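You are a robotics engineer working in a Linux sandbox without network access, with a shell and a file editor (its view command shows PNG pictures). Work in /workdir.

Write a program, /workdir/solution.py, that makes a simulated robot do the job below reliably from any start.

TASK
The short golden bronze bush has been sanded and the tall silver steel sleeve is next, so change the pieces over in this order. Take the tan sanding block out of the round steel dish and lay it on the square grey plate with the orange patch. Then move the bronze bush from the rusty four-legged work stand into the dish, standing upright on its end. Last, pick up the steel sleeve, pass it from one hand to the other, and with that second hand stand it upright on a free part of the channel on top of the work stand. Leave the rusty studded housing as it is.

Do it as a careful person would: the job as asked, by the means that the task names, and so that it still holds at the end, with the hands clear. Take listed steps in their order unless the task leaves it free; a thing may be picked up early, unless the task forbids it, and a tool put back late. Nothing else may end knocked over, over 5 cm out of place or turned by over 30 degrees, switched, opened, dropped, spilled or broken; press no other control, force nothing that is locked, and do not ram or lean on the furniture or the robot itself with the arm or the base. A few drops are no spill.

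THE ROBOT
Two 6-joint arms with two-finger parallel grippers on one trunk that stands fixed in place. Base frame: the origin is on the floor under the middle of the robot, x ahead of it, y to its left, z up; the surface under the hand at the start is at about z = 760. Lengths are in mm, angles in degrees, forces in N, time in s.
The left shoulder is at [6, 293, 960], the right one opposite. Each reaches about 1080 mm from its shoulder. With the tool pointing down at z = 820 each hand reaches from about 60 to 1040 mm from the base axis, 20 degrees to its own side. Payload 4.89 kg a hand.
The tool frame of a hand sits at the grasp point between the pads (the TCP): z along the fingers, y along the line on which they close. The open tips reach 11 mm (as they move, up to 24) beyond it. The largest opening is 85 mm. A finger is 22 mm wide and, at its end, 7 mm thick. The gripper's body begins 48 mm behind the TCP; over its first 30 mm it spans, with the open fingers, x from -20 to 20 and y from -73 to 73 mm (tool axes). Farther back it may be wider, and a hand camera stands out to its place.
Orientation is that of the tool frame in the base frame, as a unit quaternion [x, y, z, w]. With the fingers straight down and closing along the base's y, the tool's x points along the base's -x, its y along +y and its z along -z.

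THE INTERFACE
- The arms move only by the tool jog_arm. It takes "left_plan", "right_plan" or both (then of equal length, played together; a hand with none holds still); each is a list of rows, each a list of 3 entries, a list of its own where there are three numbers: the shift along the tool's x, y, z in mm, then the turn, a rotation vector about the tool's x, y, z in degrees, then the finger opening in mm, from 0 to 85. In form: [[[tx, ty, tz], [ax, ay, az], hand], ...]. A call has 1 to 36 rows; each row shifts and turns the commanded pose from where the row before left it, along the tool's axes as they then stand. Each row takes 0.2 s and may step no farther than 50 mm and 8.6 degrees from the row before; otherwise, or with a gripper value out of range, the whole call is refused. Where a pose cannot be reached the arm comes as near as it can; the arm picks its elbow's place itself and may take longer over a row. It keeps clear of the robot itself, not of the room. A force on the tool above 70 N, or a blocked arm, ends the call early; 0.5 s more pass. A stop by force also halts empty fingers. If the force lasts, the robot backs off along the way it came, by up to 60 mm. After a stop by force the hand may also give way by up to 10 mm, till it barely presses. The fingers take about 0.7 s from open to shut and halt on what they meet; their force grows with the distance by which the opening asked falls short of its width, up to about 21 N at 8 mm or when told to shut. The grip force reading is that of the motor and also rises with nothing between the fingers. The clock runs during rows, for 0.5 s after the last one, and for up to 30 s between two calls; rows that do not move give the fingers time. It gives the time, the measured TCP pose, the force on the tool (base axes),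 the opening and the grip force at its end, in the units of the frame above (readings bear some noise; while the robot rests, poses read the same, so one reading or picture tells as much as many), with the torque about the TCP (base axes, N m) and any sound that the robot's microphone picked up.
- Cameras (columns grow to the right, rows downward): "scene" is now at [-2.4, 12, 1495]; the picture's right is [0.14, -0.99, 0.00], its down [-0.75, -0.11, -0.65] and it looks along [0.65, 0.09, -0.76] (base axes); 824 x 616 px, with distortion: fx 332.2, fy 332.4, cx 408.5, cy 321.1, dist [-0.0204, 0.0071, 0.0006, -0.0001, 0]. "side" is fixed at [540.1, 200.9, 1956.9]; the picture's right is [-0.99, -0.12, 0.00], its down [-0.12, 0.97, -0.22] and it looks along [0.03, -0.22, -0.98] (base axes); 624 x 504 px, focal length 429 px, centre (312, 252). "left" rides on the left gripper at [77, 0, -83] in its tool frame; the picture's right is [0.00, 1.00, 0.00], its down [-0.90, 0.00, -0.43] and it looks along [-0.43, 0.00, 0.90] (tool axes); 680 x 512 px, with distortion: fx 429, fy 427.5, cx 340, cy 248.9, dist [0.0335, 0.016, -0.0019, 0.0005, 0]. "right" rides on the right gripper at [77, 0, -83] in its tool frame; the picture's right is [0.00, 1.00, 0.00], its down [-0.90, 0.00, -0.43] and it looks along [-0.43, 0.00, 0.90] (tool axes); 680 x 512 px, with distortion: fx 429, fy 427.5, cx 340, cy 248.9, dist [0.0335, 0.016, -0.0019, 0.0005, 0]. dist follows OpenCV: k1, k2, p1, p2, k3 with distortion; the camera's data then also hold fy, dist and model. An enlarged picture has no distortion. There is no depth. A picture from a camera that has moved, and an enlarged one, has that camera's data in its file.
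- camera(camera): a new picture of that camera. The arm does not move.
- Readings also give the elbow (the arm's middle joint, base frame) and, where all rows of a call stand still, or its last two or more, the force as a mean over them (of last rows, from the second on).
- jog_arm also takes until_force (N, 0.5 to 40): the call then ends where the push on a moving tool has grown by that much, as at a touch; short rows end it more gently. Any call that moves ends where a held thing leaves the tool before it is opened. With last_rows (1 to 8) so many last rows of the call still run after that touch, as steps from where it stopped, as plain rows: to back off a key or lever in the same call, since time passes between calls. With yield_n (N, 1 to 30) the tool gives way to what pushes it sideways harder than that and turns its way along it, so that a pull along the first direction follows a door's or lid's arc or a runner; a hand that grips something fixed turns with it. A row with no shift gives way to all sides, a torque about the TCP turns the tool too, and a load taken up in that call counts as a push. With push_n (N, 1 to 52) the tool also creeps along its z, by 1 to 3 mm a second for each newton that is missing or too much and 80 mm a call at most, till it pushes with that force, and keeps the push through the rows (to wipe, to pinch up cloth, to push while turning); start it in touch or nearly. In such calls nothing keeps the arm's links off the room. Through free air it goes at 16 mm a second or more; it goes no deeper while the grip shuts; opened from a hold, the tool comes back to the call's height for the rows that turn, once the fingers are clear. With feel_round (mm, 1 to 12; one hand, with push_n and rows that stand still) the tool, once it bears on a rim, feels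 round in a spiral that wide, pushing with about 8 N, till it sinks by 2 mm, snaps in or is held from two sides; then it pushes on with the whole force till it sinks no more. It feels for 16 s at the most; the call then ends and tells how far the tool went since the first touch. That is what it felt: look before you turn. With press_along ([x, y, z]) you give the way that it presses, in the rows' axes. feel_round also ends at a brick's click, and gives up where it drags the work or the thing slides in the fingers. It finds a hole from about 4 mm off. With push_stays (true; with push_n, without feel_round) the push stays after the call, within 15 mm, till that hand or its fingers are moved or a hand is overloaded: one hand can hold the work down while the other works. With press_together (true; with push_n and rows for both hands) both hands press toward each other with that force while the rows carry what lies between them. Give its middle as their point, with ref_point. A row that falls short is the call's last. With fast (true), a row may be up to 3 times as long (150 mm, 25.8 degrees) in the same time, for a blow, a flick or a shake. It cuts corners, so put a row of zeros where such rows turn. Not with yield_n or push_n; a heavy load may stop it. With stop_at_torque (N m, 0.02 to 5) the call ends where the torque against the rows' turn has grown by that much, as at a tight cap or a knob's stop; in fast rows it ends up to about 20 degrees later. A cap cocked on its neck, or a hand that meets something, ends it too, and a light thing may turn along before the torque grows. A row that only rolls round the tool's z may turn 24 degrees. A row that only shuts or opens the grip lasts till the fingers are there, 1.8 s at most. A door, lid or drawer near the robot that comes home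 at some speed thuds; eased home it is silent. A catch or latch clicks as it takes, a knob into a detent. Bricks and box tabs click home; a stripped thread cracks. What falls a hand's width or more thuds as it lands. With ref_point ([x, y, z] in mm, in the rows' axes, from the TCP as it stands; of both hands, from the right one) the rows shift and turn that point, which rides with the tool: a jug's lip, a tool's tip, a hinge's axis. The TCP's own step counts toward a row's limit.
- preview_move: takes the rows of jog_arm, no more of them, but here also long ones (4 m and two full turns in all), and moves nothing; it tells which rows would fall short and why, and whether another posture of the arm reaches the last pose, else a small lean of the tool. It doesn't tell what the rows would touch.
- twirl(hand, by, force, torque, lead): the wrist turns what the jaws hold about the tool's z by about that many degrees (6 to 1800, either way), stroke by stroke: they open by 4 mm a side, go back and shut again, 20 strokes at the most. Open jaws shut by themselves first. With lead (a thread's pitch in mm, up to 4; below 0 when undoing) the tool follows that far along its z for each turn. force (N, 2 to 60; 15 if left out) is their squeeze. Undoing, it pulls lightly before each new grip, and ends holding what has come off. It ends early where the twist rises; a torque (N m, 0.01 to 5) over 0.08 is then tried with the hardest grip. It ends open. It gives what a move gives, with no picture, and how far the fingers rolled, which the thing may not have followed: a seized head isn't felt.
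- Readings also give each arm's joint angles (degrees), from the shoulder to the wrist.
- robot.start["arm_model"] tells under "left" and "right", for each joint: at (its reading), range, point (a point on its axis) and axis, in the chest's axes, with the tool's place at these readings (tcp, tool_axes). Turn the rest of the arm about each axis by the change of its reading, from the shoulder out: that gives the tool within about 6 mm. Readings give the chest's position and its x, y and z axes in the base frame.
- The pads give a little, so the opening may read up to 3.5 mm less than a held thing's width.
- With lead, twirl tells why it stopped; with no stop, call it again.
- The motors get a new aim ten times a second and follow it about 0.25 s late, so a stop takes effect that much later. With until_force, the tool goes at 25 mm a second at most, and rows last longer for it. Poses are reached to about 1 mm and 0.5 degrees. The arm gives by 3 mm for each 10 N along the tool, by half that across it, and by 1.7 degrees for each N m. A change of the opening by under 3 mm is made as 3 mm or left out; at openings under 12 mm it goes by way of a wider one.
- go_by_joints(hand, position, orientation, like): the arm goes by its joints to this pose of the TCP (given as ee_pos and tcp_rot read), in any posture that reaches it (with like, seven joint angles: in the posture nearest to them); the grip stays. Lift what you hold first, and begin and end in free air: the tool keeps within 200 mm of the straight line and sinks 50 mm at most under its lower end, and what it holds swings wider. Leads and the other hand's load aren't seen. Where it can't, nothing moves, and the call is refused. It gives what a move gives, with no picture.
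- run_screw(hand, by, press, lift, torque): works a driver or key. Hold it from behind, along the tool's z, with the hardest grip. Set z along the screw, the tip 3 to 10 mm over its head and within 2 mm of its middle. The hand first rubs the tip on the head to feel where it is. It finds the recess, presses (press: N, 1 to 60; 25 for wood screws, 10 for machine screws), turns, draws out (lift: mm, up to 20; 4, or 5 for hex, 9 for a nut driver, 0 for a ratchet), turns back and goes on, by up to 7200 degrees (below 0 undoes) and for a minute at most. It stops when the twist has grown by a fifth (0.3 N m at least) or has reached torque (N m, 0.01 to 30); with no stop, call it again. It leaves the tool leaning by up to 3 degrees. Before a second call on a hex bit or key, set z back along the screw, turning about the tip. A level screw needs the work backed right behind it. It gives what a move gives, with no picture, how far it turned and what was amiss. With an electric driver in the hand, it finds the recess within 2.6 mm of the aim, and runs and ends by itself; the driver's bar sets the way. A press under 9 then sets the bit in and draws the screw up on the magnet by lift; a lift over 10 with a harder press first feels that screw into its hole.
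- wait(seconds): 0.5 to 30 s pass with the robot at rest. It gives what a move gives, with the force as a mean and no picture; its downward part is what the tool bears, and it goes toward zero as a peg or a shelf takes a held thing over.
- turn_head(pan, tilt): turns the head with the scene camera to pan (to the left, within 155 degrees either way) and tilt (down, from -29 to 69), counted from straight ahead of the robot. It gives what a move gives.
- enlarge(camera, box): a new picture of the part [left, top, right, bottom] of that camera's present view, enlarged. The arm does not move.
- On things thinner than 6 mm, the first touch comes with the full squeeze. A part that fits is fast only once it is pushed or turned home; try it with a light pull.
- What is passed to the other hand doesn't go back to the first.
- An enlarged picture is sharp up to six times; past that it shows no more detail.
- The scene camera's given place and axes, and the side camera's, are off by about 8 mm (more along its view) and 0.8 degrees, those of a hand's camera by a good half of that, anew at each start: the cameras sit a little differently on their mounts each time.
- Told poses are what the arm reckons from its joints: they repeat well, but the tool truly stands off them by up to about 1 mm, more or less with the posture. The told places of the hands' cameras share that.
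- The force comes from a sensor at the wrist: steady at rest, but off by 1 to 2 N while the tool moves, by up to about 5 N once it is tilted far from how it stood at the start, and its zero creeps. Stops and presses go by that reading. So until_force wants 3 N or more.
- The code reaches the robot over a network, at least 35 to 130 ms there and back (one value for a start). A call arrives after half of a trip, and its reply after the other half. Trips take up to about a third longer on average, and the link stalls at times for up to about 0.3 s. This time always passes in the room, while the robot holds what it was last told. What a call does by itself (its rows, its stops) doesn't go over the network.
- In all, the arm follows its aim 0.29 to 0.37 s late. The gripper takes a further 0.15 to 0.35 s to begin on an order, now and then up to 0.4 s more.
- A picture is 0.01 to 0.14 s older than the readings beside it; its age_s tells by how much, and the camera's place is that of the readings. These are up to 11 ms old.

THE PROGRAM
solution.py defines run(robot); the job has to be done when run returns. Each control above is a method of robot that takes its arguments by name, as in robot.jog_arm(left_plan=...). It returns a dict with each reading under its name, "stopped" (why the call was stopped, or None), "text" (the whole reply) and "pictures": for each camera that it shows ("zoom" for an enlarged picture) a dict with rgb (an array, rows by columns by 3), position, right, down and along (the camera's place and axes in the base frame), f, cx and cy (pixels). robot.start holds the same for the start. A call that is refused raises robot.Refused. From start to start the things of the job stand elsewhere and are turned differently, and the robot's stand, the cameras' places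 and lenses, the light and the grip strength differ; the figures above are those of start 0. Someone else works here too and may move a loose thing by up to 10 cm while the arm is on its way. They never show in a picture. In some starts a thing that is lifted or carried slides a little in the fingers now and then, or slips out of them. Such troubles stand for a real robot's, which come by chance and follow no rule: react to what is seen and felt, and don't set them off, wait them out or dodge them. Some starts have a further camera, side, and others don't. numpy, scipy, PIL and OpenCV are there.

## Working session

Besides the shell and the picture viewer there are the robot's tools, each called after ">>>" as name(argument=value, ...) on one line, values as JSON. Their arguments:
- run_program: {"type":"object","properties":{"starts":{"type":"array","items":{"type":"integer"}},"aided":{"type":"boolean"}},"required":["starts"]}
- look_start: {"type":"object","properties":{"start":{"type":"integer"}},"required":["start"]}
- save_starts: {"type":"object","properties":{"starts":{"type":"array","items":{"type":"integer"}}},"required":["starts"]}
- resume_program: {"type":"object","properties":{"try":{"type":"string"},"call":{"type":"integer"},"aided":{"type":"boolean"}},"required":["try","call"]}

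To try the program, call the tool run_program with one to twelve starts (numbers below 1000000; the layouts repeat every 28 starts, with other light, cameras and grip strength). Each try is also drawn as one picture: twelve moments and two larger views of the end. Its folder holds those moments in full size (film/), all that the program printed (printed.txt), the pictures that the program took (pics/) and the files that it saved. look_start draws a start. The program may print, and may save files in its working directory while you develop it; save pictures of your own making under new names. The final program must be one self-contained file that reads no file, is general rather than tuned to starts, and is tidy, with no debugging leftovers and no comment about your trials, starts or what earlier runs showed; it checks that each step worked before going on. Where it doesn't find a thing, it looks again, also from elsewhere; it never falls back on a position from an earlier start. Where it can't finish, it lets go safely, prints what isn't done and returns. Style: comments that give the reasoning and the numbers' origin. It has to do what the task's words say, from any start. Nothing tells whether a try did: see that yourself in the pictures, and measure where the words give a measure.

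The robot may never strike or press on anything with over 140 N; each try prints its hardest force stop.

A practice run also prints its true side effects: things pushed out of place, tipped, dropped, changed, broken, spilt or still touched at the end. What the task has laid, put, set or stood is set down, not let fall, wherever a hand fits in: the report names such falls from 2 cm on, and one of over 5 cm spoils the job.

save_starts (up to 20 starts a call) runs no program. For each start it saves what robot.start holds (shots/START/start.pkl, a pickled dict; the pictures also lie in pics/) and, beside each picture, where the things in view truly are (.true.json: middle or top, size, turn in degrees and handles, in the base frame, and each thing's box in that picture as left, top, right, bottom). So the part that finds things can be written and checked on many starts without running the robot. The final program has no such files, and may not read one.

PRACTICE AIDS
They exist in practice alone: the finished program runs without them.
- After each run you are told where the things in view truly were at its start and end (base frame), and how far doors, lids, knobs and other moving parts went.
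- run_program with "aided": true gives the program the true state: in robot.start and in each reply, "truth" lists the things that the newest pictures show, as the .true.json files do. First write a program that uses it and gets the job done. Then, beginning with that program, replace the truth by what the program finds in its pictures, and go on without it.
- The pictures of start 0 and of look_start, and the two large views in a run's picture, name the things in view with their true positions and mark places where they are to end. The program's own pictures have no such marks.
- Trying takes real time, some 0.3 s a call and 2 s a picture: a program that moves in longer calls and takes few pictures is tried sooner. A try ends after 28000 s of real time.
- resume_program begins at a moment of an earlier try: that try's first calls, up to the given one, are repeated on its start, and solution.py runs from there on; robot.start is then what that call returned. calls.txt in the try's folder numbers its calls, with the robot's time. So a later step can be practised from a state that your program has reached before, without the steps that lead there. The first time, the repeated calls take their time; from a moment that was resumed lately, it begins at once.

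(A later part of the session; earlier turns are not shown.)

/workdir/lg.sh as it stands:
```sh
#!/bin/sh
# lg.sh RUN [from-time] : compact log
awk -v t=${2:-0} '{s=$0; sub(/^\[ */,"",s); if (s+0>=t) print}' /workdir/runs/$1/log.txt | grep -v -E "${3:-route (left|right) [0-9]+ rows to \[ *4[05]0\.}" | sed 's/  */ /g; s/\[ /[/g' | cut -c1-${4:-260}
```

View /workdir/runs/016_start8/film.png

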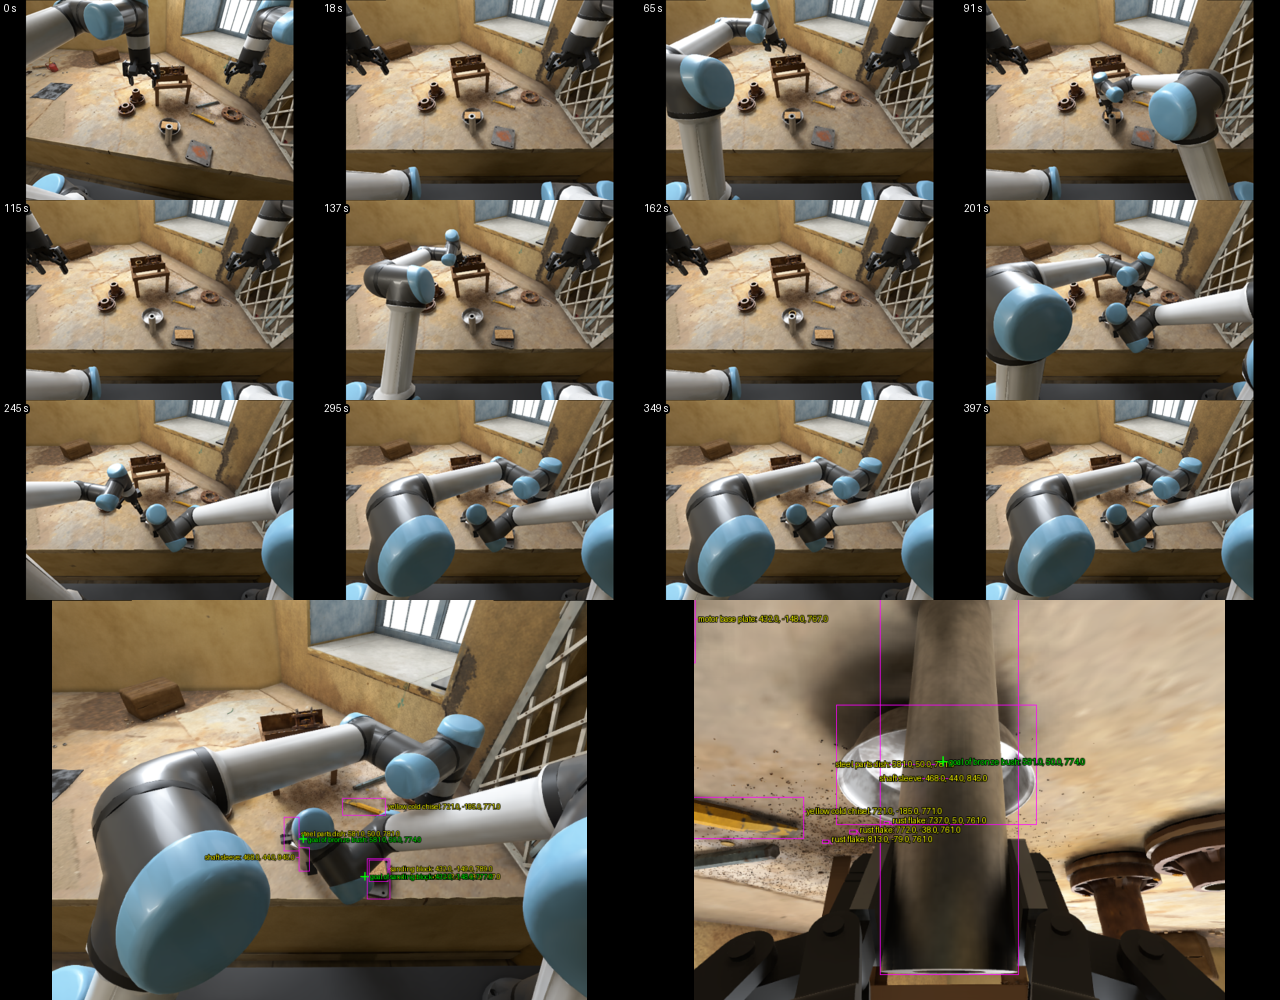

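```bash
cd /workdir && ./lg.sh 016_start12 150 'route|tracked 2v OK (stand|dish|plate|block|bush)' 220 | head -190
```

```text
[150.2] jog left 6 [572.9 86.7 839.6 59.8 29.9] w74.8 F[-0.1 0.4 0. ] 
[152.1] jog left 6 [551.4 50. 914. 59.7 29.7] w74.8 F[-0.1 0.2 0.2] 
[155.6] jog left 14 [448.9 419.1 1230.8 0.3 0.2] w74.8 F[0. 0. 0.2] 
[157.3] jog left 2 [448.9 419.1 1230.7 0.3 0.2] w84.8 F[0.1 -0.3 0. ] 
[157.3] tracked 2v OK sleeve[442.3 208.2 845. ] lean0 yaw0 s0.67 d[0. -0.1 0. ] vis1.6 far0.67@0 
[157.3] grips right 1857 7 [90. 45.] o85 | 7 [100. 45.] o85 | 8 [110. 45.] o85 (1.2s)
[157.3] meeting [759.5 54.5 953.7 105. 45. ] 
[157.3] GRASP right steel sleeve 7 [442.3 202.6 908.7 90. 45. ] 85 40 0
[163.4] jog right 16 [442. 125.8 987. 90.2 45. ] w85.0 F[-0.2 -1. 0.4] 
[163.4] tracked 1v OK sleeve[443.2 208.5 845. ] lean0 yaw0 s0.78 d[0.9 0.2 0. ] vis1.0 far0.78@1 
[165.6] jog right 6 [443.5 145.5 964.4 89.6 45. ] w85.0 F[-0.4 -0.7 0.4] 
[165.6] tracked 1v OK sleeve[442.9 209.1 845. ] lean0 yaw0 s0.77 d[-0.3 0.6 0. ] vis1.0 far0.77@1 
[167.6] jog right 6 [442.7 166.7 946.4 90.2 45. ] w85.0 F[-0.4 -1.3 0.3] 
[167.6] tracked 1v OK sleeve[443.2 208.3 845. ] lean0 yaw0 s0.77 d[0.3 -0.8 0. ] vis1.0 far0.51@87 
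[169.8] jog right 6 [443. 184.4 926.7 90.2 45. ] w85.0 F[-0.5 -1.1 0.2] 
[169.8] tracked 1v OK sleeve[443.3 207.5 845. ] lean0 yaw0 s0.74 d[0.1 -0.8 0. ] vis1.0 far0.74@1 
[171.8] jog right 6 [443.8 202.9 908.5 90.2 45. ] w85.0 F[-0.4 -1.2 0.4] 
[171.8] tracked 1v OK sleeve[443.3 207.1 845. ] lean0 yaw0 s0.63 d[0.1 -1.2 0. ] vis1.0 far0.57@3 
[174.3] jog right 2 [442.9 202.8 908.5 90. 45. ] w39.6 F[0.5 0. 0.3] 
[176.8] SETBACK what was held has slipped out of the fingers
[176.8] jog RAISED Setback('what was held has slipped out of the fingers')
[184.8] jog right 10 [537.6 221.2 1038.6 92.9 45. ] w0.0 F[-0.4 -1. 0.2] 
[189.1] jog right 18 [399.4 -299.8 1229.6 0.2 0.5] w0.0 F[0.1 0.4 0.1] 
[191.2] jog right 2 [399.6 -299.7 1229.5 0.2 0.3] w85.0 F[0.2 0.6 -0.2] 
[191.2] guesses 2v None sleeve[554.4 265.5 780. ] lean90 yaw26 s0.48 | sleeve[1129.6 426.2 780. ] lean90 yaw106 s0.41 | sleeve[1012.7 175.7 780. ] lean90 yaw105 s0.38 (17.5s)
[211.4] jog left 8 [586. 266.1 970.3 0.2 -25.1] w84.8 F[-1.1 -1.3 -0.3] 
[213.6] jog left 7 [459.3 240.1 947.6 14.9 15.2] w84.8 F[0.1 0. 0.4] 
[216.0] jog left 8 [484.8 335.3 946.5 -45. 15. ] w84.8 F[0.2 0.2 0.7] 
[216.0] guesses 3v [554.4 265.5 780. ] sleeve[555. 265.7 780. ] lean90 yaw25 s0.57 | sleeve[555. 265.8 780. ] lean90 yaw25 s0.57 | sleeve[552.9 269.8 780. ] lean90 yaw29 s0.47 (2.1s)
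[220.8] jog left 9 [449.2 419.8 1230.1 0. 0.3] w84.8 F[-0.1 -0.6 0.1] 
[220.8] tracked 2v OK sleeve[554.3 265.7 780. ] lean90 yaw26 s0.48 d[-0.7 -0. 0. ] vis1.5 far0.48@1 
[220.8] grips left 522 28 [25.4 -35. ] o85 | 28 [25.4 -40. ] o85 | 29 [25.4 -30. ] o85 
[220.8] grips right 237 37 [25.4 0. ] o85 | 44 [25.4 0. ] o66 | 47 [25.4 -5. ] o85 
[220.8] plan 28 None [518. 324. 760.] lean0 (2.5s)
[220.8] GRASP left steel sleeve 28 [561.4 268.8 788.4 25.4 -40. ] 85 40 0
[227.7] jog left 11 [624.6 299. 872.3 25.4 -40.1] w84.8 F[-1. -2.2 0.1] 
[227.7] tracked 1v OK sleeve[560.1 256.4 780. ] lean90 yaw26 s0.46 d[5.1 -9.3 0. ] vis1.0 far0.53@17 
[230.0] jog left 7 [612.4 281.5 850.3 25.4 -40.1] w84.8 F[-0.8 -2.2 0.2] 
[230.0] tracked 1v OK sleeve[555.7 265.5 780. ] lean90 yaw26 s0.60 d[-4.4 9.1 0. ] vis1.0 far0.46@1 
[232.1] jog left 6 [593. 282.7 827.9 25.5 -39.9] w84.8 F[-0.7 -2.1 0.2] 
[232.1] tracked 1v OK sleeve[554.6 264.9 780. ] lean90 yaw25 s0.50 d[-1.1 -0.6 0. ] vis1.0 far0.52@31 
[234.2] jog left 6 [575.1 275.3 808.6 25.9 -39.7] w84.8 F[-0.8 -2.5 0.5] 
[234.2] tracked 1v OK sleeve[557. 256.1 780. ] lean90 yaw25 s0.52 d[2.4 -8.8 0. ] vis1.0 far0.42@6 
[234.2] SETBACK the steel sleeve isn't where it was
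[235.5] jog left 2 [575.2 275.2 808.4 26. -40.1] w84.8 F[-0.7 -2.5 0.3] 
[238.0] jog left 9 [624.9 298.4 873.4 25. -40. ] w84.8 F[-1.2 -2.5 -0.4] 
[244.6] jog left 11 [448.7 418.6 1229.1 0.2 0.1] w84.8 F[0.5 -0.2 0.1] 
[244.6] tracked 2v OK sleeve[554.3 265.5 780. ] lean90 yaw26 s0.48 d[-0.2 0.5 0. ] vis1.5 far0.48@1 
[244.6] grips left 525 32 [25.5 -5. ] o85 | 33 [25.5 -10. ] o85 | 33 [25.5 0. ] o85 
[244.6] grips right 237 37 [25.5 0. ] o85 | 44 [25.5 0. ] o66 | 47 [25.5 -5. ] o85 
[244.6] plan 42 None [518. 324. 760.] lean0 (2.5s)
[244.6] GRASP left steel sleeve 42 [549.6 262.6 789.5 205.5 -30. ] 85 40 0
[253.4] jog left 21 [499.7 238.9 884.6 -154.5 -30. ] w84.8 F[0.2 0.5 0.8] 
[253.4] tracked 1v OK sleeve[555.9 262.8 780. ] lean90 yaw25 s0.49 d[1.3 -2.2 0. ] vis1.0 far0.47@1 
[255.7] jog left 7 [515.8 243.3 858.9 -154.4 -30. ] w84.8 F[0.1 0.8 1. ] 
[255.7] tracked 1v OK sleeve[555.1 263.6 780. ] lean90 yaw26 s0.53 d[-0.8 0.8 0. ] vis1.0 far0.48@4 
[258.0] jog left 6 [526.9 249.7 834.3 -154.4 -29.9] w84.8 F[0.2 0.7 1. ] 
[258.0] tracked 1v OK sleeve[555.9 265.8 780. ] lean90 yaw26 s0.56 d[0.8 2.3 0. ] vis1.0 far0.52@3 
[260.1] jog left 6 [539.2 258.2 812.8 -153.9 -30.2] w84.8 F[0.3 0.9 0.9] 
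[260.1] tracked 1v OK sleeve[555.2 266.7 780. ] lean90 yaw25 s0.72 d[-0.7 0.9 0. ] vis1.0 far0.67@3 
[262.1] jog left 6 [551.1 262.8 789.4 -153.4 -29.9] w84.8 F[0.3 0.7 0.7] 
[262.1] tracked 1v OK sleeve[555.4 266.9 780. ] lean90 yaw25 s0.67 d[-0.5 1.1 0. ] vis1.0 far0.64@1 
[264.0] jog left 2 [550.9 262.6 789.6 -153.7 -29.9] w39.6 F[0.5 -0.3 0.8] 
[264.0] plan 42 None [518. 324. 760.] lean0 
[275.4] jog left 48 [516.2 315.3 875.7 80.5 59.9] w39.1 F[-0.8 -1.3 -11.5] 
[275.4] check_load sleeve[518.8 330.4 870.7] lean20 yaw-99 s0.00 in tool [-3.3 -0. 15.7] s0.56 
[278.6] jog left 11 [515.2 307.3 875.7 79.8 79.9] w39.1 F[-1.3 -1.7 -11.4] 
[280.4] jog left 5 [515.4 308.5 853.9 79.8 80.2] w39.1 F[-1.2 -1.5 -11.3] 
[280.4] check_load sleeve[518.2 324.3 854.5] lean0 yaw-100 s0.00 in tool [-3.3 -0. 15.7] s0.47 
[282.7] jog left 11 [514.9 308.7 844.7 79.9 80.1] w39.1 F[-1.4 -1.9 -10.3] stopped in row 7 (left hand): the force on the tool changed 
[284.4] jog left 2 [514.5 308.5 845.2 80.3 80.2] w85.0 F[-1.3 -1.4 0.3] 
[286.1] jog left 5 [511. 284.6 848.8 80.2 80.2] w85.0 F[-1.3 -1.6 0.4] 
[288.1] jog left 6 [496.6 201.8 863.7 80.3 80.3] w85.0 F[-1.7 -1.8 -0.2] 
[293.6] jog left 23 [450.3 421. 1229.3 -0. 0.1] w85.0 F[0. 0.3 0.3] 
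[293.6] tracked 2v OK sleeve[517.1 323.6 845. ] lean0 yaw-100 s0.68 d[-0.6 -0.9 0. ] vis1.0 far0.68@1 
[293.6] grips right 1041 4 [50. 45.] o85 | 4 [40. 45.] o85 | 5 [60. 45.] o85 
[293.6] meeting [759.5 54.5 953.7 105. 45. ] 
[293.6] GRASP right steel sleeve 5 [515.8 319.2 908.7 70. 45. ] 85 40 0
[299.5] jog right 17 [488.5 245.9 986.5 69.9 44.9] w85.0 F[-0.6 -1.1 0.2] 
[299.5] tracked 1v OK sleeve[518.1 323.8 845. ] lean0 yaw-100 s0.78 d[0.4 -0.7 0. ] vis1.0 far0.78@1 
[301.6] jog right 6 [497.4 265.4 965.3 69.9 45.2] w85.0 F[-0.8 -0.6 0.2] 
[301.6] tracked 1v OK sleeve[518.3 324. 845. ] lean0 yaw-100 s0.77 d[0.2 0.3 0. ] vis1.0 far0.77@0 
[303.7] jog right 6 [503.4 284.8 944.8 69.9 45.2] w85.0 F[-0.8 -0.8 0.3] 
[303.7] tracked 1v OK sleeve[518.1 323.3 845. ] lean0 yaw-100 s0.80 d[-0.2 -0.7 0. ] vis1.0 far0.79@1 
[305.6] jog right 5 [509.6 300.1 927.2 70.4 44.6] w85.0 F[-0.6 -0.7 0.4] 
[305.6] tracked 1v OK sleeve[517.5 322.1 845. ] lean0 yaw-100 s0.71 d[-0.6 -1.2 0. ] vis1.0 far0.71@1 
[307.7] jog right 6 [516.5 318.2 909.4 69.8 45. ] w85.0 F[-0.4 -0.8 0.1] 
[307.7] tracked 1v OK sleeve[517.8 321.8 845. ] lean0 yaw-100 s0.69 d[-0.3 -1.5 0. ] vis1.0 far0.65@2 
[310.2] jog right 2 [516.4 318.3 909.5 69.9 45.1] w40.0 F[-2.8 -0.6 0.3] 
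[312.8] SETBACK what was held has slipped out of the fingers
[312.8] jog RAISED Setback('what was held has slipped out of the fingers')
[320.8] jog right 10 [622.3 251.6 1039. 80.3 44.8] w0.0 F[-0.3 -0.5 0.1] 
[325.2] jog right 18 [400. -300.4 1227.9 0.2 0.1] w0.0 F[-0.4 0.2 -0.1] 
[327.3] jog right 2 [400.2 -300.3 1228.4 0.2 0. ] w84.8 F[-0.1 0.4 -0.2] 
[327.3] guesses 2v None sleeve[620.8 256.8 780. ] lean90 yaw155 s0.52 | sleeve[633.3 243.8 780. ] lean90 yaw148 s0.48 | sleeve[1129.7 426.3 780. ] lean90 yaw106 s0.41 (16.6s)
[347.5] jog left 9 [652.4 256.9 972.2 -0. -24.8] w85.0 F[-0.8 -1.5 0.4] 
[350.6] jog left 7 [522. 257. 946.8 -0. 14.8] w85.0 F[0.4 0.1 0.7] 
[353.1] jog left 8 [572.3 170.8 946.3 60.1 15.1] w85.0 F[-0.3 0.1 0.8] 
[353.1] guesses 3v [620.8 256.8 780. ] sleeve[638.3 246.4 780. ] lean90 yaw153 s0.52 | sleeve[644.4 254.8 780. ] lean90 yaw155 s0.50 | sleeve[642.6 253.7 780. ] lean90 yaw147 s0.46 (2.1s)
[358.5] jog left 12 [450.1 420. 1230.7 -0.1 -0.1] w85.0 F[0.6 0.1 0. ] 
[358.5] tracked 2v OK sleeve[636.7 249.7 780. ] lean90 yaw155 s0.53 d[-1.6 3.3 0. ] vis1.5 far0.53@4 
[358.5] grips left 429 39 [333.1 -5. ] o85 | 39 [333.1 -10. ] o85 | 40 [333.1 -15. ] o85 
[358.5] grips right 366 39 [153.1 -40. ] o85 | 39 [153.1 -45. ] o66 | 40 [153.1 -35. ] o85 
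[358.5] plan 39 None [542. 324. 760.] lean0 (2.7s)
[358.5] GRASP right steel sleeve 39 [631.4 249.9 787.8 153.1 -45. ] 66 40 0
[368.1] jog right 24 [564. 283.8 865.5 152.8 -45.1] w84.8 F[-0.8 0.7 -0.2] 
[369.6] jog right 2 [564. 283.6 865.5 152.8 -44.8] w66.0 F[-0.5 0.8 -0.4] 
[369.6] tracked 1v OK sleeve[644. 257.3 780. ] lean90 yaw155 s0.71 d[5.7 10.9 0. ] vis1.0 far0.53@8 
[372.1] jog right 7 [586.4 285.1 844. 154.7 -45.3] w66.0 F[-0.7 1.1 -0.4] 
[372.1] tracked 1v OK sleeve[644.5 256.8 780. ] lean90 yaw154 s0.72 d[0.5 -0.5 0. ] vis1.0 far0.73@1 
[374.2] jog right 6 [605. 276.8 825.2 154.1 -45.1] w66.0 F[-0.9 1.2 -0.1] 
[374.2] tracked 1v OK sleeve[642.8 257.2 780. ] lean90 yaw155 s0.69 d[-1.7 0.5 0. ] vis1.0 far0.68@35 
[376.3] jog right 6 [619.3 267.9 806. 154.7 -45.1] w66.0 F[-0.6 1.5 -0.1] 
[376.3] tracked 1v OK sleeve[648.8 254.6 780. ] lean90 yaw155 s0.76 d[6. -2.6 0. ] vis1.0 far0.74@8 
[378.4] jog right 6 [635.8 261.1 787.4 154.7 -45.1] w66.0 F[-0.5 1.1 -0.2] 
[378.4] tracked 1v OK sleeve[650.6 254. 780. ] lean90 yaw155 s0.80 d[7.8 -3.2 0. ] vis1.0 far0.77@7 
[380.9] jog right 2 [635.8 261.6 789. 154.4 -45.1] w39.6 F[0.4 3.4 2.5] 
[380.9] plan 39 None [542. 324. 760.] lean0 
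[386.2] jog right 21 [546. 316.3 876.4 120. 44.9] w39.1 F[-0.2 -1.7 -11.2] 
[386.2] check_load sleeve[540.8 325.3 864.2] lean4 yaw120 s0.00 in tool [1.2 -0. 16. ] s0.63 
[387.7] jog right 2 [548.8 314.1 876.7 120. 49. ] w39.1 F[-0.2 -1.2 -11.3] 
[389.0] jog right 3 [547.3 314.5 866.6 120. 49. ] w39.1 F[-0.1 -1.3 -10.6] 
[389.0] check_load sleeve[541.7 324.3 855.2] lean0 yaw120 s0.00 in tool [1.2 -0. 16. ] s0.65 
[391.8] jog right 12 [546.9 313.7 855.8 120. 48.8] w39.1 F[0. -0.4 -9.2] stopped in row 9 (right hand): the force on the tool changed 
[393.3] jog right 2 [547.1 314.5 856. 120. 48.8] w66.0 F[-0.4 -1.3 0.7] 
[395.2] jog right 6 [557. 297.9 872.1 120. 48.8] w66.5 F[-0.4 -1. 0.3] 
[397.1] jog right 6 [588.2 242.3 928.9 120. 48.8] w66.5 F[-0.2 -1.2 0.2] 
[402.1] jog right 21 [399.8 -300.2 1228.5 0.1 0.2] w66.0 F[-0.4 0.6 0. ] 
[403.8] jog right 2 [400.1 -300.1 1228.4 0.1 0.1] w85.0 F[-0.3 0.7 0. ] 
[403.8] tracked 2v OK sleeve[541.1 323.3 845. ] lean0 yaw120 s0.65 d[-0.2 -0.1 0. ] vis1.0 far0.65@0 
[403.8] grips right 1008 4 [50. 45.] o85 | 4 [40. 45.] o85 | 5 [60. 45.] o85 
[403.8] meeting [759.5 54.5 953.7 105. 45. ] 
[403.8] GRASP right steel sleeve 5 [539.3 318.1 908.7 70. 45. ] 85 40 0
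[409.6] jog right 17 [513.2 244.2 984.9 69.8 44.9] w85.0 F[-0.6 -0.6 0.7] 
[409.6] tracked 1v OK sleeve[541.9 323.5 845. ] lean0 yaw120 s0.74 d[0.6 0.1 0. ] vis1.0 far0.74@1 
[411.7] jog right 6 [521.2 265. 965.3 69.8 44.9] w85.0 F[-0.3 -0.6 0.7] 
[411.7] tracked 1v OK sleeve[541.8 323.2 845. ] lean0 yaw120 s0.73 d[-0. -0.3 0. ] vis1.0 far0.73@0 
[413.8] jog right 6 [527.1 282.7 945.9 70.3 45.2] w85.0 F[-1.1 -0.7 0.4] 
[413.8] tracked 1v OK sleeve[542. 323.3 845. ] lean0 yaw120 s0.78 d[0.1 0.1 0. ] vis1.0 far0.78@0 
[415.9] jog right 6 [533.3 301.2 927.1 70.4 45. ] w85.0 F[-0.8 -0.5 0.2] 
[415.9] tracked 1v OK sleeve[541.7 322.3 845. ] lean0 yaw120 s0.70 d[-0.3 -1. 0. ] vis1.0 far0.58@4 
[418.0] jog right 6 [540. 318. 908.5 69.8 44.9] w85.0 F[-0.7 -0.8 0.7] 
[418.0] tracked 1v OK sleeve[542. 324.9 845. ] lean0 yaw120 s0.62 d[0. 1.6 0. ] vis1.0 far0.57@5 
[420.4] jog right 2 [540.2 318. 908.6 69.9 44.9] w40.0 F[-2.9 -0.5 0.4] 
[422.7] SETBACK what was held has slipped out of the fingers
[422.7] jog RAISED Setback('what was held has slipped out of the fingers')
[430.7] jog right 10 [604.7 265. 1038.7 76.2 44.8] w0.0 F[-0.3 -0.4 0.2] 
[435.0] jog right 18 [400.3 -299.9 1230.3 -0.1 -0.1] w0.0 F[-0.1 0.5 -0.1] 
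[437.1] jog right 2 [400.3 -300.1 1230.4 -0.1 -0.2] w84.8 F[0.1 0.9 0.1] 
[437.1] guesses 2v None sleeve[611.4 275.2 780. ] lean90 yaw162 s0.50 | sleeve[640.5 276.1 780. ] lean90 yaw163 s0.49 | sleeve[1129.6 426.2 780. ] lean90 yaw106 s0.41 (15.5s)
[455.6] jog left 9 [642.6 274.8 971.6 -0.2 -25. ] w85.0 F[-0.6 -1.5 -0.2] 
[457.8] jog left 7 [513.3 275.1 947.3 0.2 14.9] w85.0 F[-0.3 0.7 0.6] 
[460.4] jog left 8 [561.7 188.9 947.1 60.1 15.1] w85.0 F[0.1 0.1 0.4] 
[460.4] guesses 3v [611.4 275.2 780. ] sleeve[637.3 280.6 797.2] lean78 yaw-17 s0.48 | sleeve[649.3 283.6 780. ] lean90 yaw-16 s0.46 | sleeve[646.7 278.1 780. ] lean90 yaw157 s0.41 (6.5s)
[470.1] jog left 12 [451.1 420.4 1230.5 -0. 0.3] w85.0 F[0.1 -0.5 -0.1] 
[470.1] tracked 2v NO sleeve[632.2 273.9 797.2] lean78 yaw-18 s0.34 d[-5.1 -6.6 0. ] vis1.3 far0.58@23 
[470.1] tracked 1v NO sleeve[619.5 273.7 797.2] lean78 yaw-17 s0.44 d[-17.8 -6.9 0. ] vis1.0 far0.58@23 
[470.1] guesses 2v None sleeve[611.4 275.3 780. ] lean90 yaw162 s0.50 | sleeve[638.5 271.8 780. ] lean90 yaw157 s0.46 | sleeve[1129.8 426.2 780. ] lean90 yaw106 s0.41 (14.4s)
[488.1] jog left 9 [641. 276.4 968.8 -0.2 -25.5] w85.0 F[-0.8 -1.7 -0.4] 
[490.4] jog left 7 [512.7 274.8 947.9 -0. 15.3] w85.0 F[0.1 0.9 0.5] 
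[492.8] jog left 8 [562.2 190.4 946.1 60.2 15.3] w85.0 F[0. -0.1 0.4] 
[492.8] guesses 3v [611.4 275.3 780. ] sleeve[638.2 274.6 781.1] lean87 yaw160 s0.52 | sleeve[642.2 281. 793.2] lean86 yaw166 s0.50 | sleeve[639. 280.6 797.2] lean78 yaw-17 s0.48 (7.3s)
[492.8] grips left 393 27 [-20.3 -20. ] o85 | 27 [-20.3 -25. ] o85 | 27 [-20.3 -15. ] o85 
[492.8] grips right 18 111 [159.7 -60. ] o85 | 111 [159.7 -55. ] o85 | 118 [159.7 -60. ] o66 
[492.8] plan 27 None [542. 324. 760.] lean0 (2.0s)
[492.8] GRASP left steel sleeve 27 [642.6 273. 791.1 -20.3 -25. ] 85 40 0
[506.3] jog left 13 [687. 256. 890.2 -20.4 -24.9] w85.0 F[-0.9 -1.1 -0.2] 
[506.3] tracked 1v OK sleeve[641.7 276.2 781.1] lean87 yaw159 s0.57 d[3.5 1.6 0. ] vis1.0 far0.59@7 
[508.3] jog left 6 [677.6 263. 864.3 -20.2 -25. ] w85.0 F[-0.9 -1.2 -0.1] 
[508.3] tracked 1v OK sleeve[647.5 286.7 781.1] lean87 yaw159 s0.58 d[5.8 10.5 0. ] vis1.0 far0.59@3 
[510.6] jog left 7 [672.2 277.3 837.3 -21.4 -25. ] w85.0 F[-0.8 -1.5 -0.2] 
[510.6] tracked 1v OK sleeve[647.5 286.6 781.1] lean87 yaw159 s0.63 d[-0. -0.1 0. ] vis1.0 far0.56@7 
[512.7] jog left 6 [662. 280.9 814.8 -21. -25.1] w85.0 F[-0.7 -1.2 0. ] 
[512.7] tracked 1v OK sleeve[647.1 286.3 781.1] lean87 yaw159 s0.65 d[-0.4 -0.3 0. ] vis1.0 far0.81@8 
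[512.7] SETBACK the steel sleeve isn't where it was
[514.1] jog left 2 [662.1 280.8 814.9 -21. -25.1] w85.0 F[-0.8 -1.1 0.1] 
[516.6] jog left 9 [695.2 269. 890.8 -20.4 -24.8] w85.0 F[-0.9 -1.1 -0.7] 
[523.4] jog left 12 [449.2 419.8 1230. 0. -0.1] w85.0 F[0.3 -0.2 -0.2] 
[523.4] tracked 2v OK sleeve[637.3 276.3 781.1] lean87 yaw161 s0.50 d[-10.2 -10.3 0. ] vis1.3 far0.50@41 
[523.4] guesses 2v None sleeve[611.4 275.2 780. ] lean90 yaw162 s0.50 | sleeve[1129.6 426.3 780. ] lean90 yaw106 s0.41 | sleeve[1012.7 175.8 780. ] lean90 yaw105 s0.38 (14.9s)
[541.8] jog left 9 [644.4 275.3 971.5 -0.2 -24.8] w85.0 F[-0.8 -1.1 -0.5] 
[544.0] jog left 7 [512.7 275.4 947.3 0.2 15.1] w85.0 F[0. 0.6 0.8] 
[546.4] jog left 8 [562.4 189.2 946.4 60.2 15.2] w85.0 F[-0.1 0.1 0.1] 
[546.4] guesses 3v [611.4 275.2 780. ] sleeve[637.8 274.5 780.7] lean88 yaw161 s0.42 | sleeve[620. 263.3 797.2] lean78 yaw-30 s0.40 | sleeve[637.6 280.9 797.2] lean78 yaw-17 s0.39 (6.5s)
[546.4] grips left 393 33 [-19.2 0. ] o85 | 37 [-19.2 -5. ] o85 | 40 [-19.2 0. ] o66 
[546.4] grips right 18 104 [160.8 -55. ] o85 | 112 [160.8 -55. ] o66 | 113 [160.8 -60. ] o85 
[546.4] plan 42 None [542. 324. 760.] lean0 (1.7s)
[546.4] GRASP left steel sleeve 42 [631.8 276.6 789.7 160.8 -35. ] 85 40 0
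[560.2] jog left 21 [572.5 297.8 879.2 160.7 -35.3] w85.0 F[0.5 1.4 0.5] 
[560.2] tracked 1v OK sleeve[645.5 285.7 780.7] lean88 yaw163 s0.71 d[7.7 11.2 0. ] vis1.0 far0.72@13 
```

View /workdir/runs/016_start12/film.png

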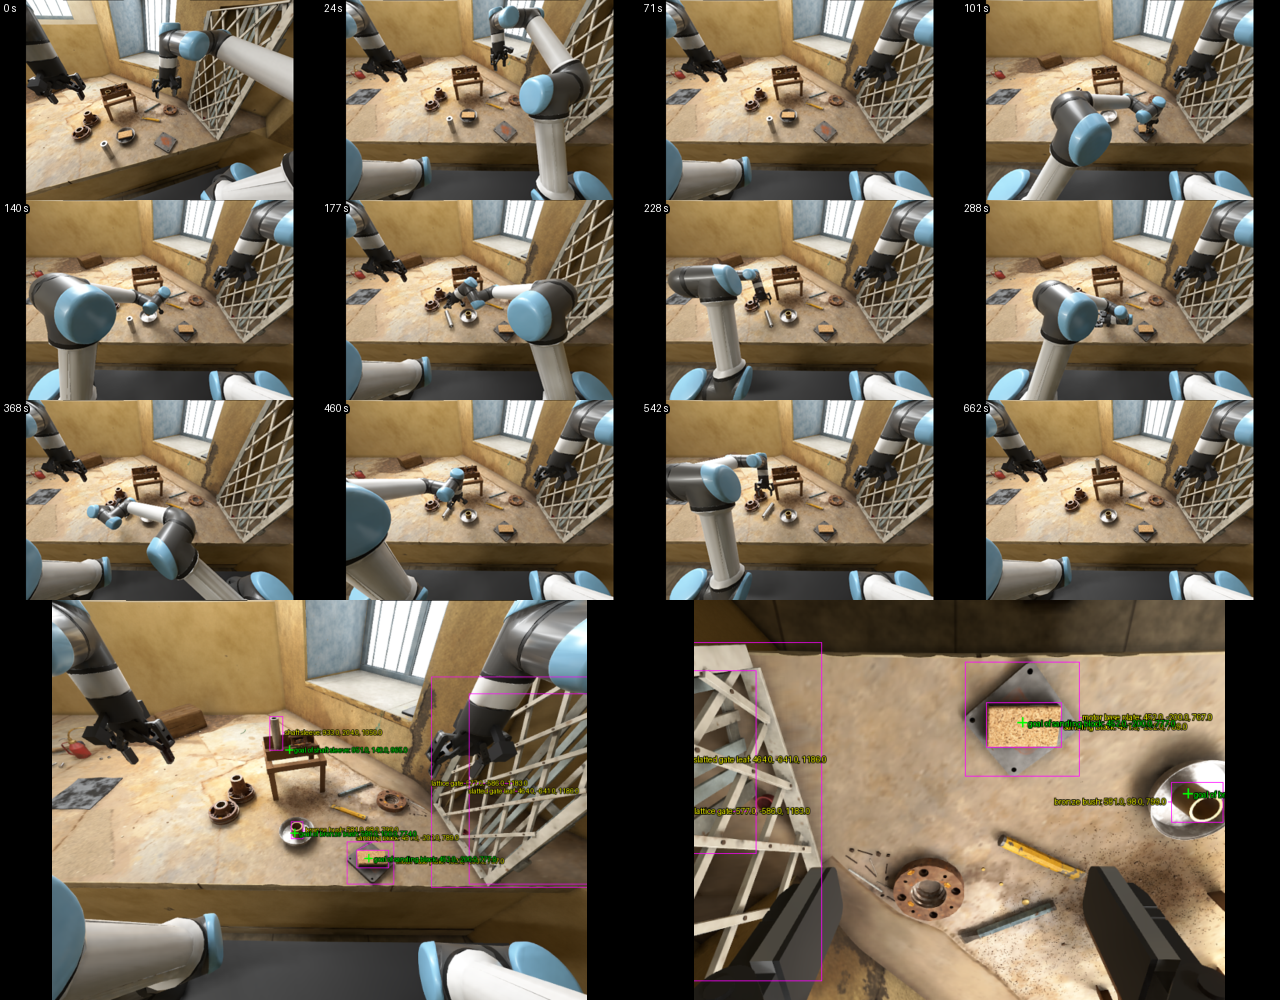

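```bash
cd /workdir && ./lg.sh 016_start3 110 'route (left|right) [0-9]+ rows to \[ *4[05]0\.|tracked 2v OK (stand|dish|plate|block|sleeve)' 330 | head -60; ./lg.sh 016_start12 560 'tracked' 300 | head -60
```

```text
[117.8] jog left 14 [914.4 106.6 1096.7 0.3 34.7] w85.0 F[-0.5 0.2 -1.4] 
[119.3] jog left 2 [914.7 106.6 1097.5 0.3 34.8] w63.3 F[-0.2 0.1 -1.6] 
[119.3] tracked 1v OK bush[982. 105.6 990. ] lean0 yaw0 s0.60 d[-0.2 -0.3 0. ] vis1.0 far0.60@0 
[121.3] jog left 6 [932.3 105.4 1073.6 -0. 35.2] w63.3 F[-0.2 0.1 -1.4] 
[121.3] tracked 1v OK bush[981.8 105.6 990. ] lean0 yaw0 s0.58 d[-0.2 0. 0. ] vis1.0 far0.58@0 
[123.4] jog left 6 [946.4 105.2 1049.3 -0. 35.2] w63.3 F[-0.3 0.2 -1.4] 
[123.4] tracked 1v OK bush[981.4 105.6 990. ] lean0 yaw0 s0.57 d[-0.4 0. 0. ] vis1.0 far0.37@84 
[125.4] jog left 6 [962.2 105.6 1029.7 -0.1 34.7] w63.3 F[-0.2 0.2 -1.5] 
[125.4] tracked 1v OK bush[981.3 105.4 990. ] lean0 yaw0 s0.47 d[-0.1 -0.2 0. ] vis1.0 far0.47@0 
[127.5] jog left 6 [977.1 105.6 1007.3 -0.1 35.2] w63.3 F[-0.3 0.1 -1.2] 
[127.5] tracked 1v OK bush[980.1 105.4 990. ] lean0 yaw0 s0.40 d[-1.2 -0.3 0. ] vis1.0 far0.40@1 
[129.8] jog left 2 [977. 105.6 1007.5 -0.1 35.2] w49.3 F[-0.3 -0.1 -1.3] 
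[129.8] plan 68 steel dish [628.6 -0.6 774. ] lean0 
[129.8] route left 25 rows to [625.1 -3.6 866.6 40. 35. ] gap [5. 20. 30. 31. 38. 50. 63. 32. 50.] via [[977, 106, 1012], [977, 106, 1059], [900, 82, 1080], [821, 57, 1029], [784, 46, 934], [714, 24, 878], [625, -4, 867]] 
[135.3] SETBACK what was held has slipped out of the fingers
[135.3] jog RAISED Setback('what was held has slipped out of the fingers')
[143.3] jog left 10 [665.3 3.3 970.6 33. 35.2] w0.0 F[-0.1 0.2 -1.5] 
[146.9] jog left 14 [449.7 418.7 1230.6 0.1 0.2] w0.0 F[-0.4 -0.4 0. ] 
[148.8] jog left 2 [449.8 419. 1231.1 0. 0. ] w85.0 F[-0.3 -0.8 0. ] 
[148.8] guesses 2v None bush[799.6 65.9 784.5] lean90 yaw22 s0.51 | bush[905.7 123.4 784.5] lean90 yaw99 s0.45 | bush[934.7 127.3 990. ] lean0 yaw0 s0.33 (8.4s)
[148.8] route left 22 rows to [772. 49.9 976. -150. -25. ] gap [100. 100. 100. 100. 100. 100. 100. 93. 90. 91. 88.] 
[162.5] jog left 22 [771.7 50.4 976. -149.8 -25.2] w84.8 F[-0.1 0.3 -1. ] 
[162.5] route left 20 rows to [704.4 40.3 951.7 15. 15. ] gap [80. 86. 78. 73. 74. 80. 91. 74. 86. 77.] 
[170.3] jog left 35 [704.9 40.1 951.9 14.7 14.9] w85.0 F[0.4 -0.3 -0.6] 
[170.3] route left 8 rows to [729.9 135.6 951.7 -45. 15. ] gap [81. 90. 98. 97. 96. 85. 74. 80.] 
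[172.8] jog left 8 [729.5 136. 951.5 -45.1 15.2] w84.8 F[-0.1 -0.7 -0.2] 
[172.8] guesses 3v [799.6 65.9 784.5] bush[800.2 65.3 784.5] lean90 yaw23 s0.57 | bush[800.2 65.3 784.5] lean90 yaw22 s0.57 | bush[879.2 117. 989.5] lean90 yaw21 s0.33 (1.8s)
[178.0] jog left 13 [449.4 417.9 1231. 0.2 0. ] w84.8 F[-0.3 -0.6 -0.3] 
[178.0] tracked 2v OK bush[799.7 65.7 784.5] lean90 yaw22 s0.51 d[-0.5 0.4 0. ] vis2.0 far0.51@0 
[178.0] grips left 167 25 [202.6 -45. ] o85 | 25 [202.6 -40. ] o85 | 26 [202.6 -50. ] o85 
[178.0] grips right 63 47 [22.6 20. ] o85 | 48 [22.6 15. ] o85 | 50 [22.6 10. ] o85 
[178.0] plan 26 steel dish [628.6 -0.6 774. ] lean0 (5.3s)
[178.0] GRASP left bronze bush 26 [792.4 62.1 791.6 202.6 -50. ] 85.0 49.0 0
[178.0] route left 24 rows to [714.6 29.7 862.3 202.6 -50. ] gap [100. 100. 100. 100. 100. 90. 97. 85.] 
[190.1] jog left 24 [713.5 29.3 862.5 -157.6 -50. ] w84.8 F[0. 0.6 -1.7] 
[190.1] tracked 1v OK bush[801.4 65.6 784.5] lean90 yaw22 s0.62 d[1.2 0.3 0. ] vis1.0 far0.62@1 
[192.3] jog left 7 [736.9 40. 842.5 -158. -49.9] w84.8 F[0. 0.3 -1.6] 
[192.3] tracked 1v OK bush[801.4 65.9 784.5] lean90 yaw22 s0.62 d[0.1 0.2 0. ] vis1.0 far0.62@0 
[194.4] jog left 6 [757. 48.4 824.9 -158. -49.8] w84.8 F[-0.1 0.1 -2.1] 
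[194.4] tracked 1v OK bush[801.5 65.8 784.5] lean90 yaw22 s0.59 d[0.1 -0.1 0. ] vis1.0 far0.59@0 
[196.5] jog left 6 [775.5 54.9 808.2 -158.5 -50.4] w84.8 F[-0.1 0.4 -1.9] 
[196.5] tracked 1v OK bush[801.5 66.1 784.5] lean90 yaw22 s0.53 d[0. 0.3 0. ] vis1.0 far0.53@0 
[198.5] jog left 6 [793.6 62.4 792. -158. -50.3] w84.8 F[-0.4 0.3 -2.1] 
[198.5] tracked 1v OK bush[801.6 66.1 784.5] lean90 yaw22 s0.58 d[0.1 0.3 0. ] vis1.0 far0.58@0 
[201.3] jog left 2 [793.5 62.4 791.6 -158. -50. ] w48.4 F[-0.9 0.1 -2. ] 
[201.3] plan 26 steel dish [628.6 -0.6 774. ] lean0 
[201.3] route left 23 rows to [633.1 4.8 857.4 -130. 40. ] gap [12. 43. 54. 66. 52. 43. 40. 34. 36. 35. 42. 50.] via [[794, 62, 797], [793, 62, 855], [769, 54, 866], [743, 44, 866], [718, 35, 878], [692, 26, 878], [667, 17, 868], [641, 8, 864]] 
[206.9] jog left 23 [633.3 5. 857.6 -130.1 40. ] w48.4 F[-0.6 -1.3 -2.1] 
[206.9] check_load bush[628.9 -0.1 848.6] lean1 yaw50 s0.00 in tool [0.6 -0. 11.2] s0.77 
[208.2] jog left 1 [632.9 4.2 857. -130.2 40.3] w48.4 F[-0.8 -1.1 -2. ] 
[210.6] jog left 8 [632.7 5.4 818.4 -129.7 40.5] w48.4 F[-1.2 -1.6 -2.2] 
[210.6] check_load bush[628.3 0.2 809.5] lean0 yaw50 s0.00 in tool [0.6 -0. 11.2] s0.74 
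[213.2] jog left 12 [632.2 5.3 807. -129.7 40.5] w48.4 F[-1.1 -1.8 -1.8] stopped in row 9 (left hand): the force on the tool changed 
[214.9] jog left 2 [632.2 5.3 807. -129.7 40.5] w85.0 F[-1.2 -1.8 1. ] 
[216.8] jog left 6 [643.1 18.4 825.8 -129.7 40.5] w85.0 F[-1.6 -1.6 0.1] 
[218.7] jog left 6 [678. 60.7 890.9 -129.7 40.5] w85.0 F[-1.4 -1.6 0.3] 
[223.5] jog left 20 [452.5 420.1 1231.6 -0.3 -0.2] w85.0 F[0. -1. 0.] 
[223.5] tracked 2v OK bush[627.4 -0.1 799. ] lean0 yaw50 s0.72 d[-0.4 -0.2 0. ] vis2.0 far0.72@0 
[223.5] grips right 1490 13 [160. 45.] o85 | 14 [160. 40.] o85 | 14 [20. 25.] o85 (1.1s)
[223.5] meeting [735.5 142.5 953.7 105. 45. ] 
[560.2] jog left 21 [572.5 297.8 879.2 160.7 -35.3] w85.0 F[0.5 1.4 0.5] 
[562.5] jog left 7 [596. 300.3 855.7 162.9 -35.2] w85.0 F[-0.3 0.9 0.8] 
[564.6] jog left 6 [610.3 292.9 832.6 164.8 -34.8] w85.0 F[0.5 1. 0.8] 
[566.7] jog left 6 [626.5 285.2 811.1 165.2 -35. ] w85.0 F[-0.2 0.4 0.7] 
[568.8] jog left 6 [641.5 282.8 789.6 165.2 -35. ] w85.0 F[0. 0.9 0.6] 
[571.5] jog left 2 [641.6 283.9 790. 165.1 -35.2] w40.0 F[-0.1 3.8 2.7] 
[571.5] plan 42 None [542. 324. 760.] lean0 
[571.5] route left 23 rows to [546.6 316. 876. 120. 57.1] gap [8. 25. 42. 37. 37. 39. 35. 34. 30. 41. 41. 29.] via [[642, 284, 795], [637, 286, 824], [623, 290, 842], [609, 295, 856], [594, 300, 871], [580, 305, 876], [566, 310, 890], [551, 314, 886]] 
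[577.9] jog left 23 [545.9 316. 875.1 120.2 57. ] w39.1 F[-1.8 -2. -12.4] 
[577.9] check_load sleeve[538.8 328.1 867.8] lean9 yaw118 s0.00 in tool [-1.5 0. 15.8] s0.52 
[580.0] jog left 5 [550.1 310.9 875.4 119.6 66.2] w39.1 F[-1.7 -2.3 -12.8] 
[581.5] jog left 4 [549.3 310.2 860.4 120.3 66.3] w39.1 F[-1.6 -2.8 -12.6] 
[581.5] check_load sleeve[541.7 323.2 855.4] lean0 yaw120 s0.00 in tool [-1.5 0. 15.8] s0.36 
[584.0] jog left 12 [549. 310.7 849.5 120.2 66.3] w39.1 F[-1.7 -2.1 -9.6] stopped in row 8 (left hand): the force on the tool changed 
[585.8] jog left 2 [549.1 310.6 849.6 120.2 66.2] w84.8 F[-2.3 -2.5 -0.7] 
[587.7] jog left 6 [560.1 290.8 859.3 120.1 66.3] w84.8 F[-1.9 -2.6 -0.7] 
[589.6] jog left 6 [599.7 223.2 893.7 120.2 66.2] w84.8 F[-1.8 -2.7 -1.3] 
[589.6] route left 19 rows to [450. 420. 1230. 0. 0.] gap [64. 78. 75. 100. 100. 100. 100. 100. 100. 100.] 
[594.3] jog left 19 [448.7 418.4 1231.3 -0.2 0.5] w84.8 F[-0.3 -0.7 -0.1] 
[594.3] grips right 1002 4 [50. 45.] o85 | 4 [40. 45.] o85 | 5 [60. 45.] o85 
[594.3] meeting [759.5 54.5 953.7 105. 45. ] 
[594.3] GRASP right steel sleeve 5 [539.5 318.4 908.7 70. 45. ] 85 40 0
[594.3] route right 17 rows to [512.9 245.3 986.4 70. 45. ] gap [100. 100. 100. 100. 88. 79. 75. 86. 83.] 
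[600.4] jog right 17 [513.4 245. 986.7 70. 45. ] w84.8 F[-0.7 -0.6 0.2] 
[602.7] jog right 7 [520.6 264.9 965.3 70. 45. ] w84.8 F[-0.8 -0.5 0.6] 
[604.8] jog right 6 [528. 284.5 945.7 70. 45. ] w84.8 F[-0.8 -1.1 0.6] 
[606.9] jog right 6 [533.4 305.1 926.4 70. 45. ] w84.8 F[-0.9 -0.4 0.7] 
[608.9] jog right 6 [540.1 322.4 909.1 70.1 44.7] w84.8 F[-0.9 -0.6 0.5] 
[610.8] jog right 2 [540.5 322.1 909.1 70. 44.9] w39.6 F[0.1 0.4 0.5] 
[610.8] route right 18 rows to [759.5 54.5 953.7 105. 45. ] gap [9. 28. 45. 45. 45. 45. 33. 31. 34.] via [[541, 322, 914], [564, 314, 953], [635, 286, 950], [695, 242, 950], [735, 179, 950], [753, 105, 950]] 
[615.5] jog right 18 [759.7 54.3 954.3 104.8 44.7] w39.1 F[-0.6 -1.1 -11.2] 
[615.5] check_load sleeve[759.8 55.2 891.7] lean1 yaw105 s0.00 in tool [43.5 -0. 45.1] s0.43 
[615.5] grips left 69 50 [-60. 70.] o85 | 50 [-60. 65.] o85 | 52 [-70. 55.] o85 (1.1s)
[615.5] GRASP left steel sleeve 50 [755.9 61.9 906. -60. 70. ] 85 40 0
[615.5] route left 15 rows to [704.3 151.4 943.7 -60. 70. ] gap [100. 100. 100. 100. 100. 100. 100. 100. 100. 100. 97. 95. 93. 71. 53.] 
[620.7] jog left 15 [703.8 151.3 943. -60.2 69.8] w84.8 F[-0.4 -0.4 1. ] 
[622.7] jog left 6 [719. 129.5 933.9 -60.2 69.8] w84.8 F[-0.5 -0.3 1.3] 
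[624.8] jog left 6 [730.7 105.9 923.4 -59.8 70.4] w84.8 F[-0.4 -0.7 1.6] 
[626.9] jog left 6 [743.4 84.5 914.9 -59.8 69.8] w84.8 F[-0.5 -0.3 1.3] 
[629.0] jog left 6 [754.9 63.4 906.7 -59.8 70.2] w84.8 F[-0.4 -0.5 1.3] 
[631.7] jog left 2 [754.7 63.4 906.2 -60.1 70.2] w40.0 F[-1.7 -0.4 1.5] 
[633.4] jog right 2 [759.9 54.5 954.3 104.8 44.9] w85.0 F[-0.5 -0.8 0.7] 
[635.7] jog right 8 [780.5 -20.7 1032.3 104.8 45. ] w85.0 F[-0.7 -0.9 0.2] 
[635.7] route right 18 rows to [400. -300. 1230. 0. 0.] gap [77. 93. 100. 100. 100. 100. 100. 100. 100.] 
[640.0] jog right 18 [400.4 -301.1 1229.9 0.2 0.2] w85.0 F[-0.2 0.4 -0.1] 
[640.0] check_load sleeve[758.1 57.7 853.8] lean2 yaw-60 s0.00 in tool [45.4 0.1 22.5] s0.41 
[640.0] plan 50 work stand [933.4 203.3 965. ] lean0 
[640.0] route left 19 rows to [929.4 204.7 1140.5 -20. 68.5] gap [26. 38. 47. 39. 34. 46. 33. 34. 29. 25.] via [[756, 63, 918], [770, 74, 994], [779, 82, 1073], [809, 106, 1130], [850, 140, 1167], [896, 177, 1178], [929, 205, 1140]] 
[645.2] jog left 19 [928.6 205.9 1142.4 -20. 68.7] w40.0 F[-0.4 0.7 -10.3] 
[645.2] check_load sleeve[935.5 203.6 1093.5] lean3 yaw-20 s0.00 in tool [42.9 0.1 24.5] s0.64 
[646.8] jog left 2 [924. 207.2 1142.2 -20. 71.6] w40.0 F[-0.2 0.4 -10.5] 
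[648.9] jog left 7 [923.5 206.7 1108.7 -20. 72.3] w40.0 F[0.1 0.4 -9.9] 
[648.9] check_load sleeve[933.3 203.3 1060.4] lean0 yaw-20 s0.00 in tool [42.9 0.1 24.5] s0.58 
[651.5] jog left 12 [924. 206.5 1099.1 -19.9 72.2] w40.0 F[0.3 0.5 -6.5] stopped in row 8 (left hand): the force on the tool changed 
[653.2] jog left 2 [923.8 206.4 1099.4 -19.9 72.3] w85.0 F[-0.3 0.9 1.6] 
[655.1] jog left 6 [900.9 214.7 1106.9 -19.9 72.3] w85.0 F[-0.3 0.3 1.5] 
[657.9] jog left 6 [824.8 242.5 1133. -19.9 72.3] w85.0 F[-0.2 0.6 1.7] 
[657.9] route left 13 rows to [450. 420. 1230. 0. 0.] gap [100. 100. 100. 100. 100. 100. 100. 100. 100. 100. 100. 100. 100.] 
[661.4] jog left 13 [450.2 419.5 1230.1 0. -0.1] w85.0 F[-0.2 -0.4 0.2] 
```

```bash
cd /workdir && cat rv.py && ls runs/016_start3 && ls runs/016_start3/pics | head -100 | tr '\n' ' ' && grep -n "left the tool" runs/016_start*/calls.txt | cut -c1-400
```

```text
from t_common import *
import pickle,os
from numpy import array
def rviews(run):
    d=f'/workdir/runs/{run}';recs=[];f=open(d+'/views.pkl','rb')
    try:
        while 1: recs.append(pickle.load(f))
    except EOFError: pass
    files=[x for x in sorted(glob.glob(d+'/pics/*.png')) if not os.path.basename(x).startswith('000')]
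    if os.path.exists(d+'/mounts.pkl'): m=pickle.load(open(d+'/mounts.pkl','rb'))
    else:
        s=[l for l in open(d+'/log.txt') if 'mounts' in l][0];m=eval(s[s.index('{'):s.index('}')+1])
    out=[]
    for r,x in zip(recs,files):
        assert x.endswith(r['key']+'.png'),(x,r['key'])
        r['file']=x;r['get']=lambda r=r,x=x:View(load(x),m[r['cam']]).without(r['hiding']);out.append(r)
    return out,m
def at(R,t,cam=None): return [r['get']() for r in R if abs(r['time']-t)<0.6 and cam in(None,r['cam'])]
calls.txt
clutter.pkl
film
film.png
log.txt
mounts.pkl
pics
printed.txt
solution.py
views.pkl
000_left.json 000_left.png 000_right.json 000_right.png 000_scene.json 000_scene.png 000_side.json 000_side.png 004_scene.json 004_scene.png 005_zoom.json 005_zoom.png 006_zoom.json 006_zoom.png 008_left.json 008_left.png 010_left.json 010_left.png 013_left.json 013_left.png 015_left.json 015_left.png 019_right.json 019_right.png 021_right.json 021_right.png 024_right.json 024_right.png 026_right.json 026_right.png 031_left.json 031_left.png 033_left.json 033_left.png 034_zoom.json 034_zoom.png 037_zoom.json 037_zoom.png 038_zoom.json 038_zoom.png 039_zoom.json 039_zoom.png 042_right.json 042_right.png 044_right.json 044_right.png 046_right.json 046_right.png 049_right.json 049_right.png 051_right.json 051_right.png 055_right.json 055_right.png 056_zoom.json 056_zoom.png 059_right.json 059_right.png 060_zoom.json 060_zoom.png 068_zoom.json 068_zoom.png 069_zoom.json 069_zoom.png 070_zoom.json 070_zoom.png 074_left.json 074_left.png 076_left.json 076_left.png 078_left.json 078_left.png 081_left.json 081_left.png 083_left.json 083_left.png 092_zoom.json 092_zoom.png 093_zoom.json 093_zoom.png 096_left.json 096_left.png 098_left.json 098_left.png 101_left.json 101_left.png 103_zoom.json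 103_zoom.png 104_zoom.json 104_zoom.png 107_left.json 107_left.png 109_left.json 109_left.png 111_left.json 111_left.png 113_left.json 113_left.png 115_left.json 115_left.png 
```

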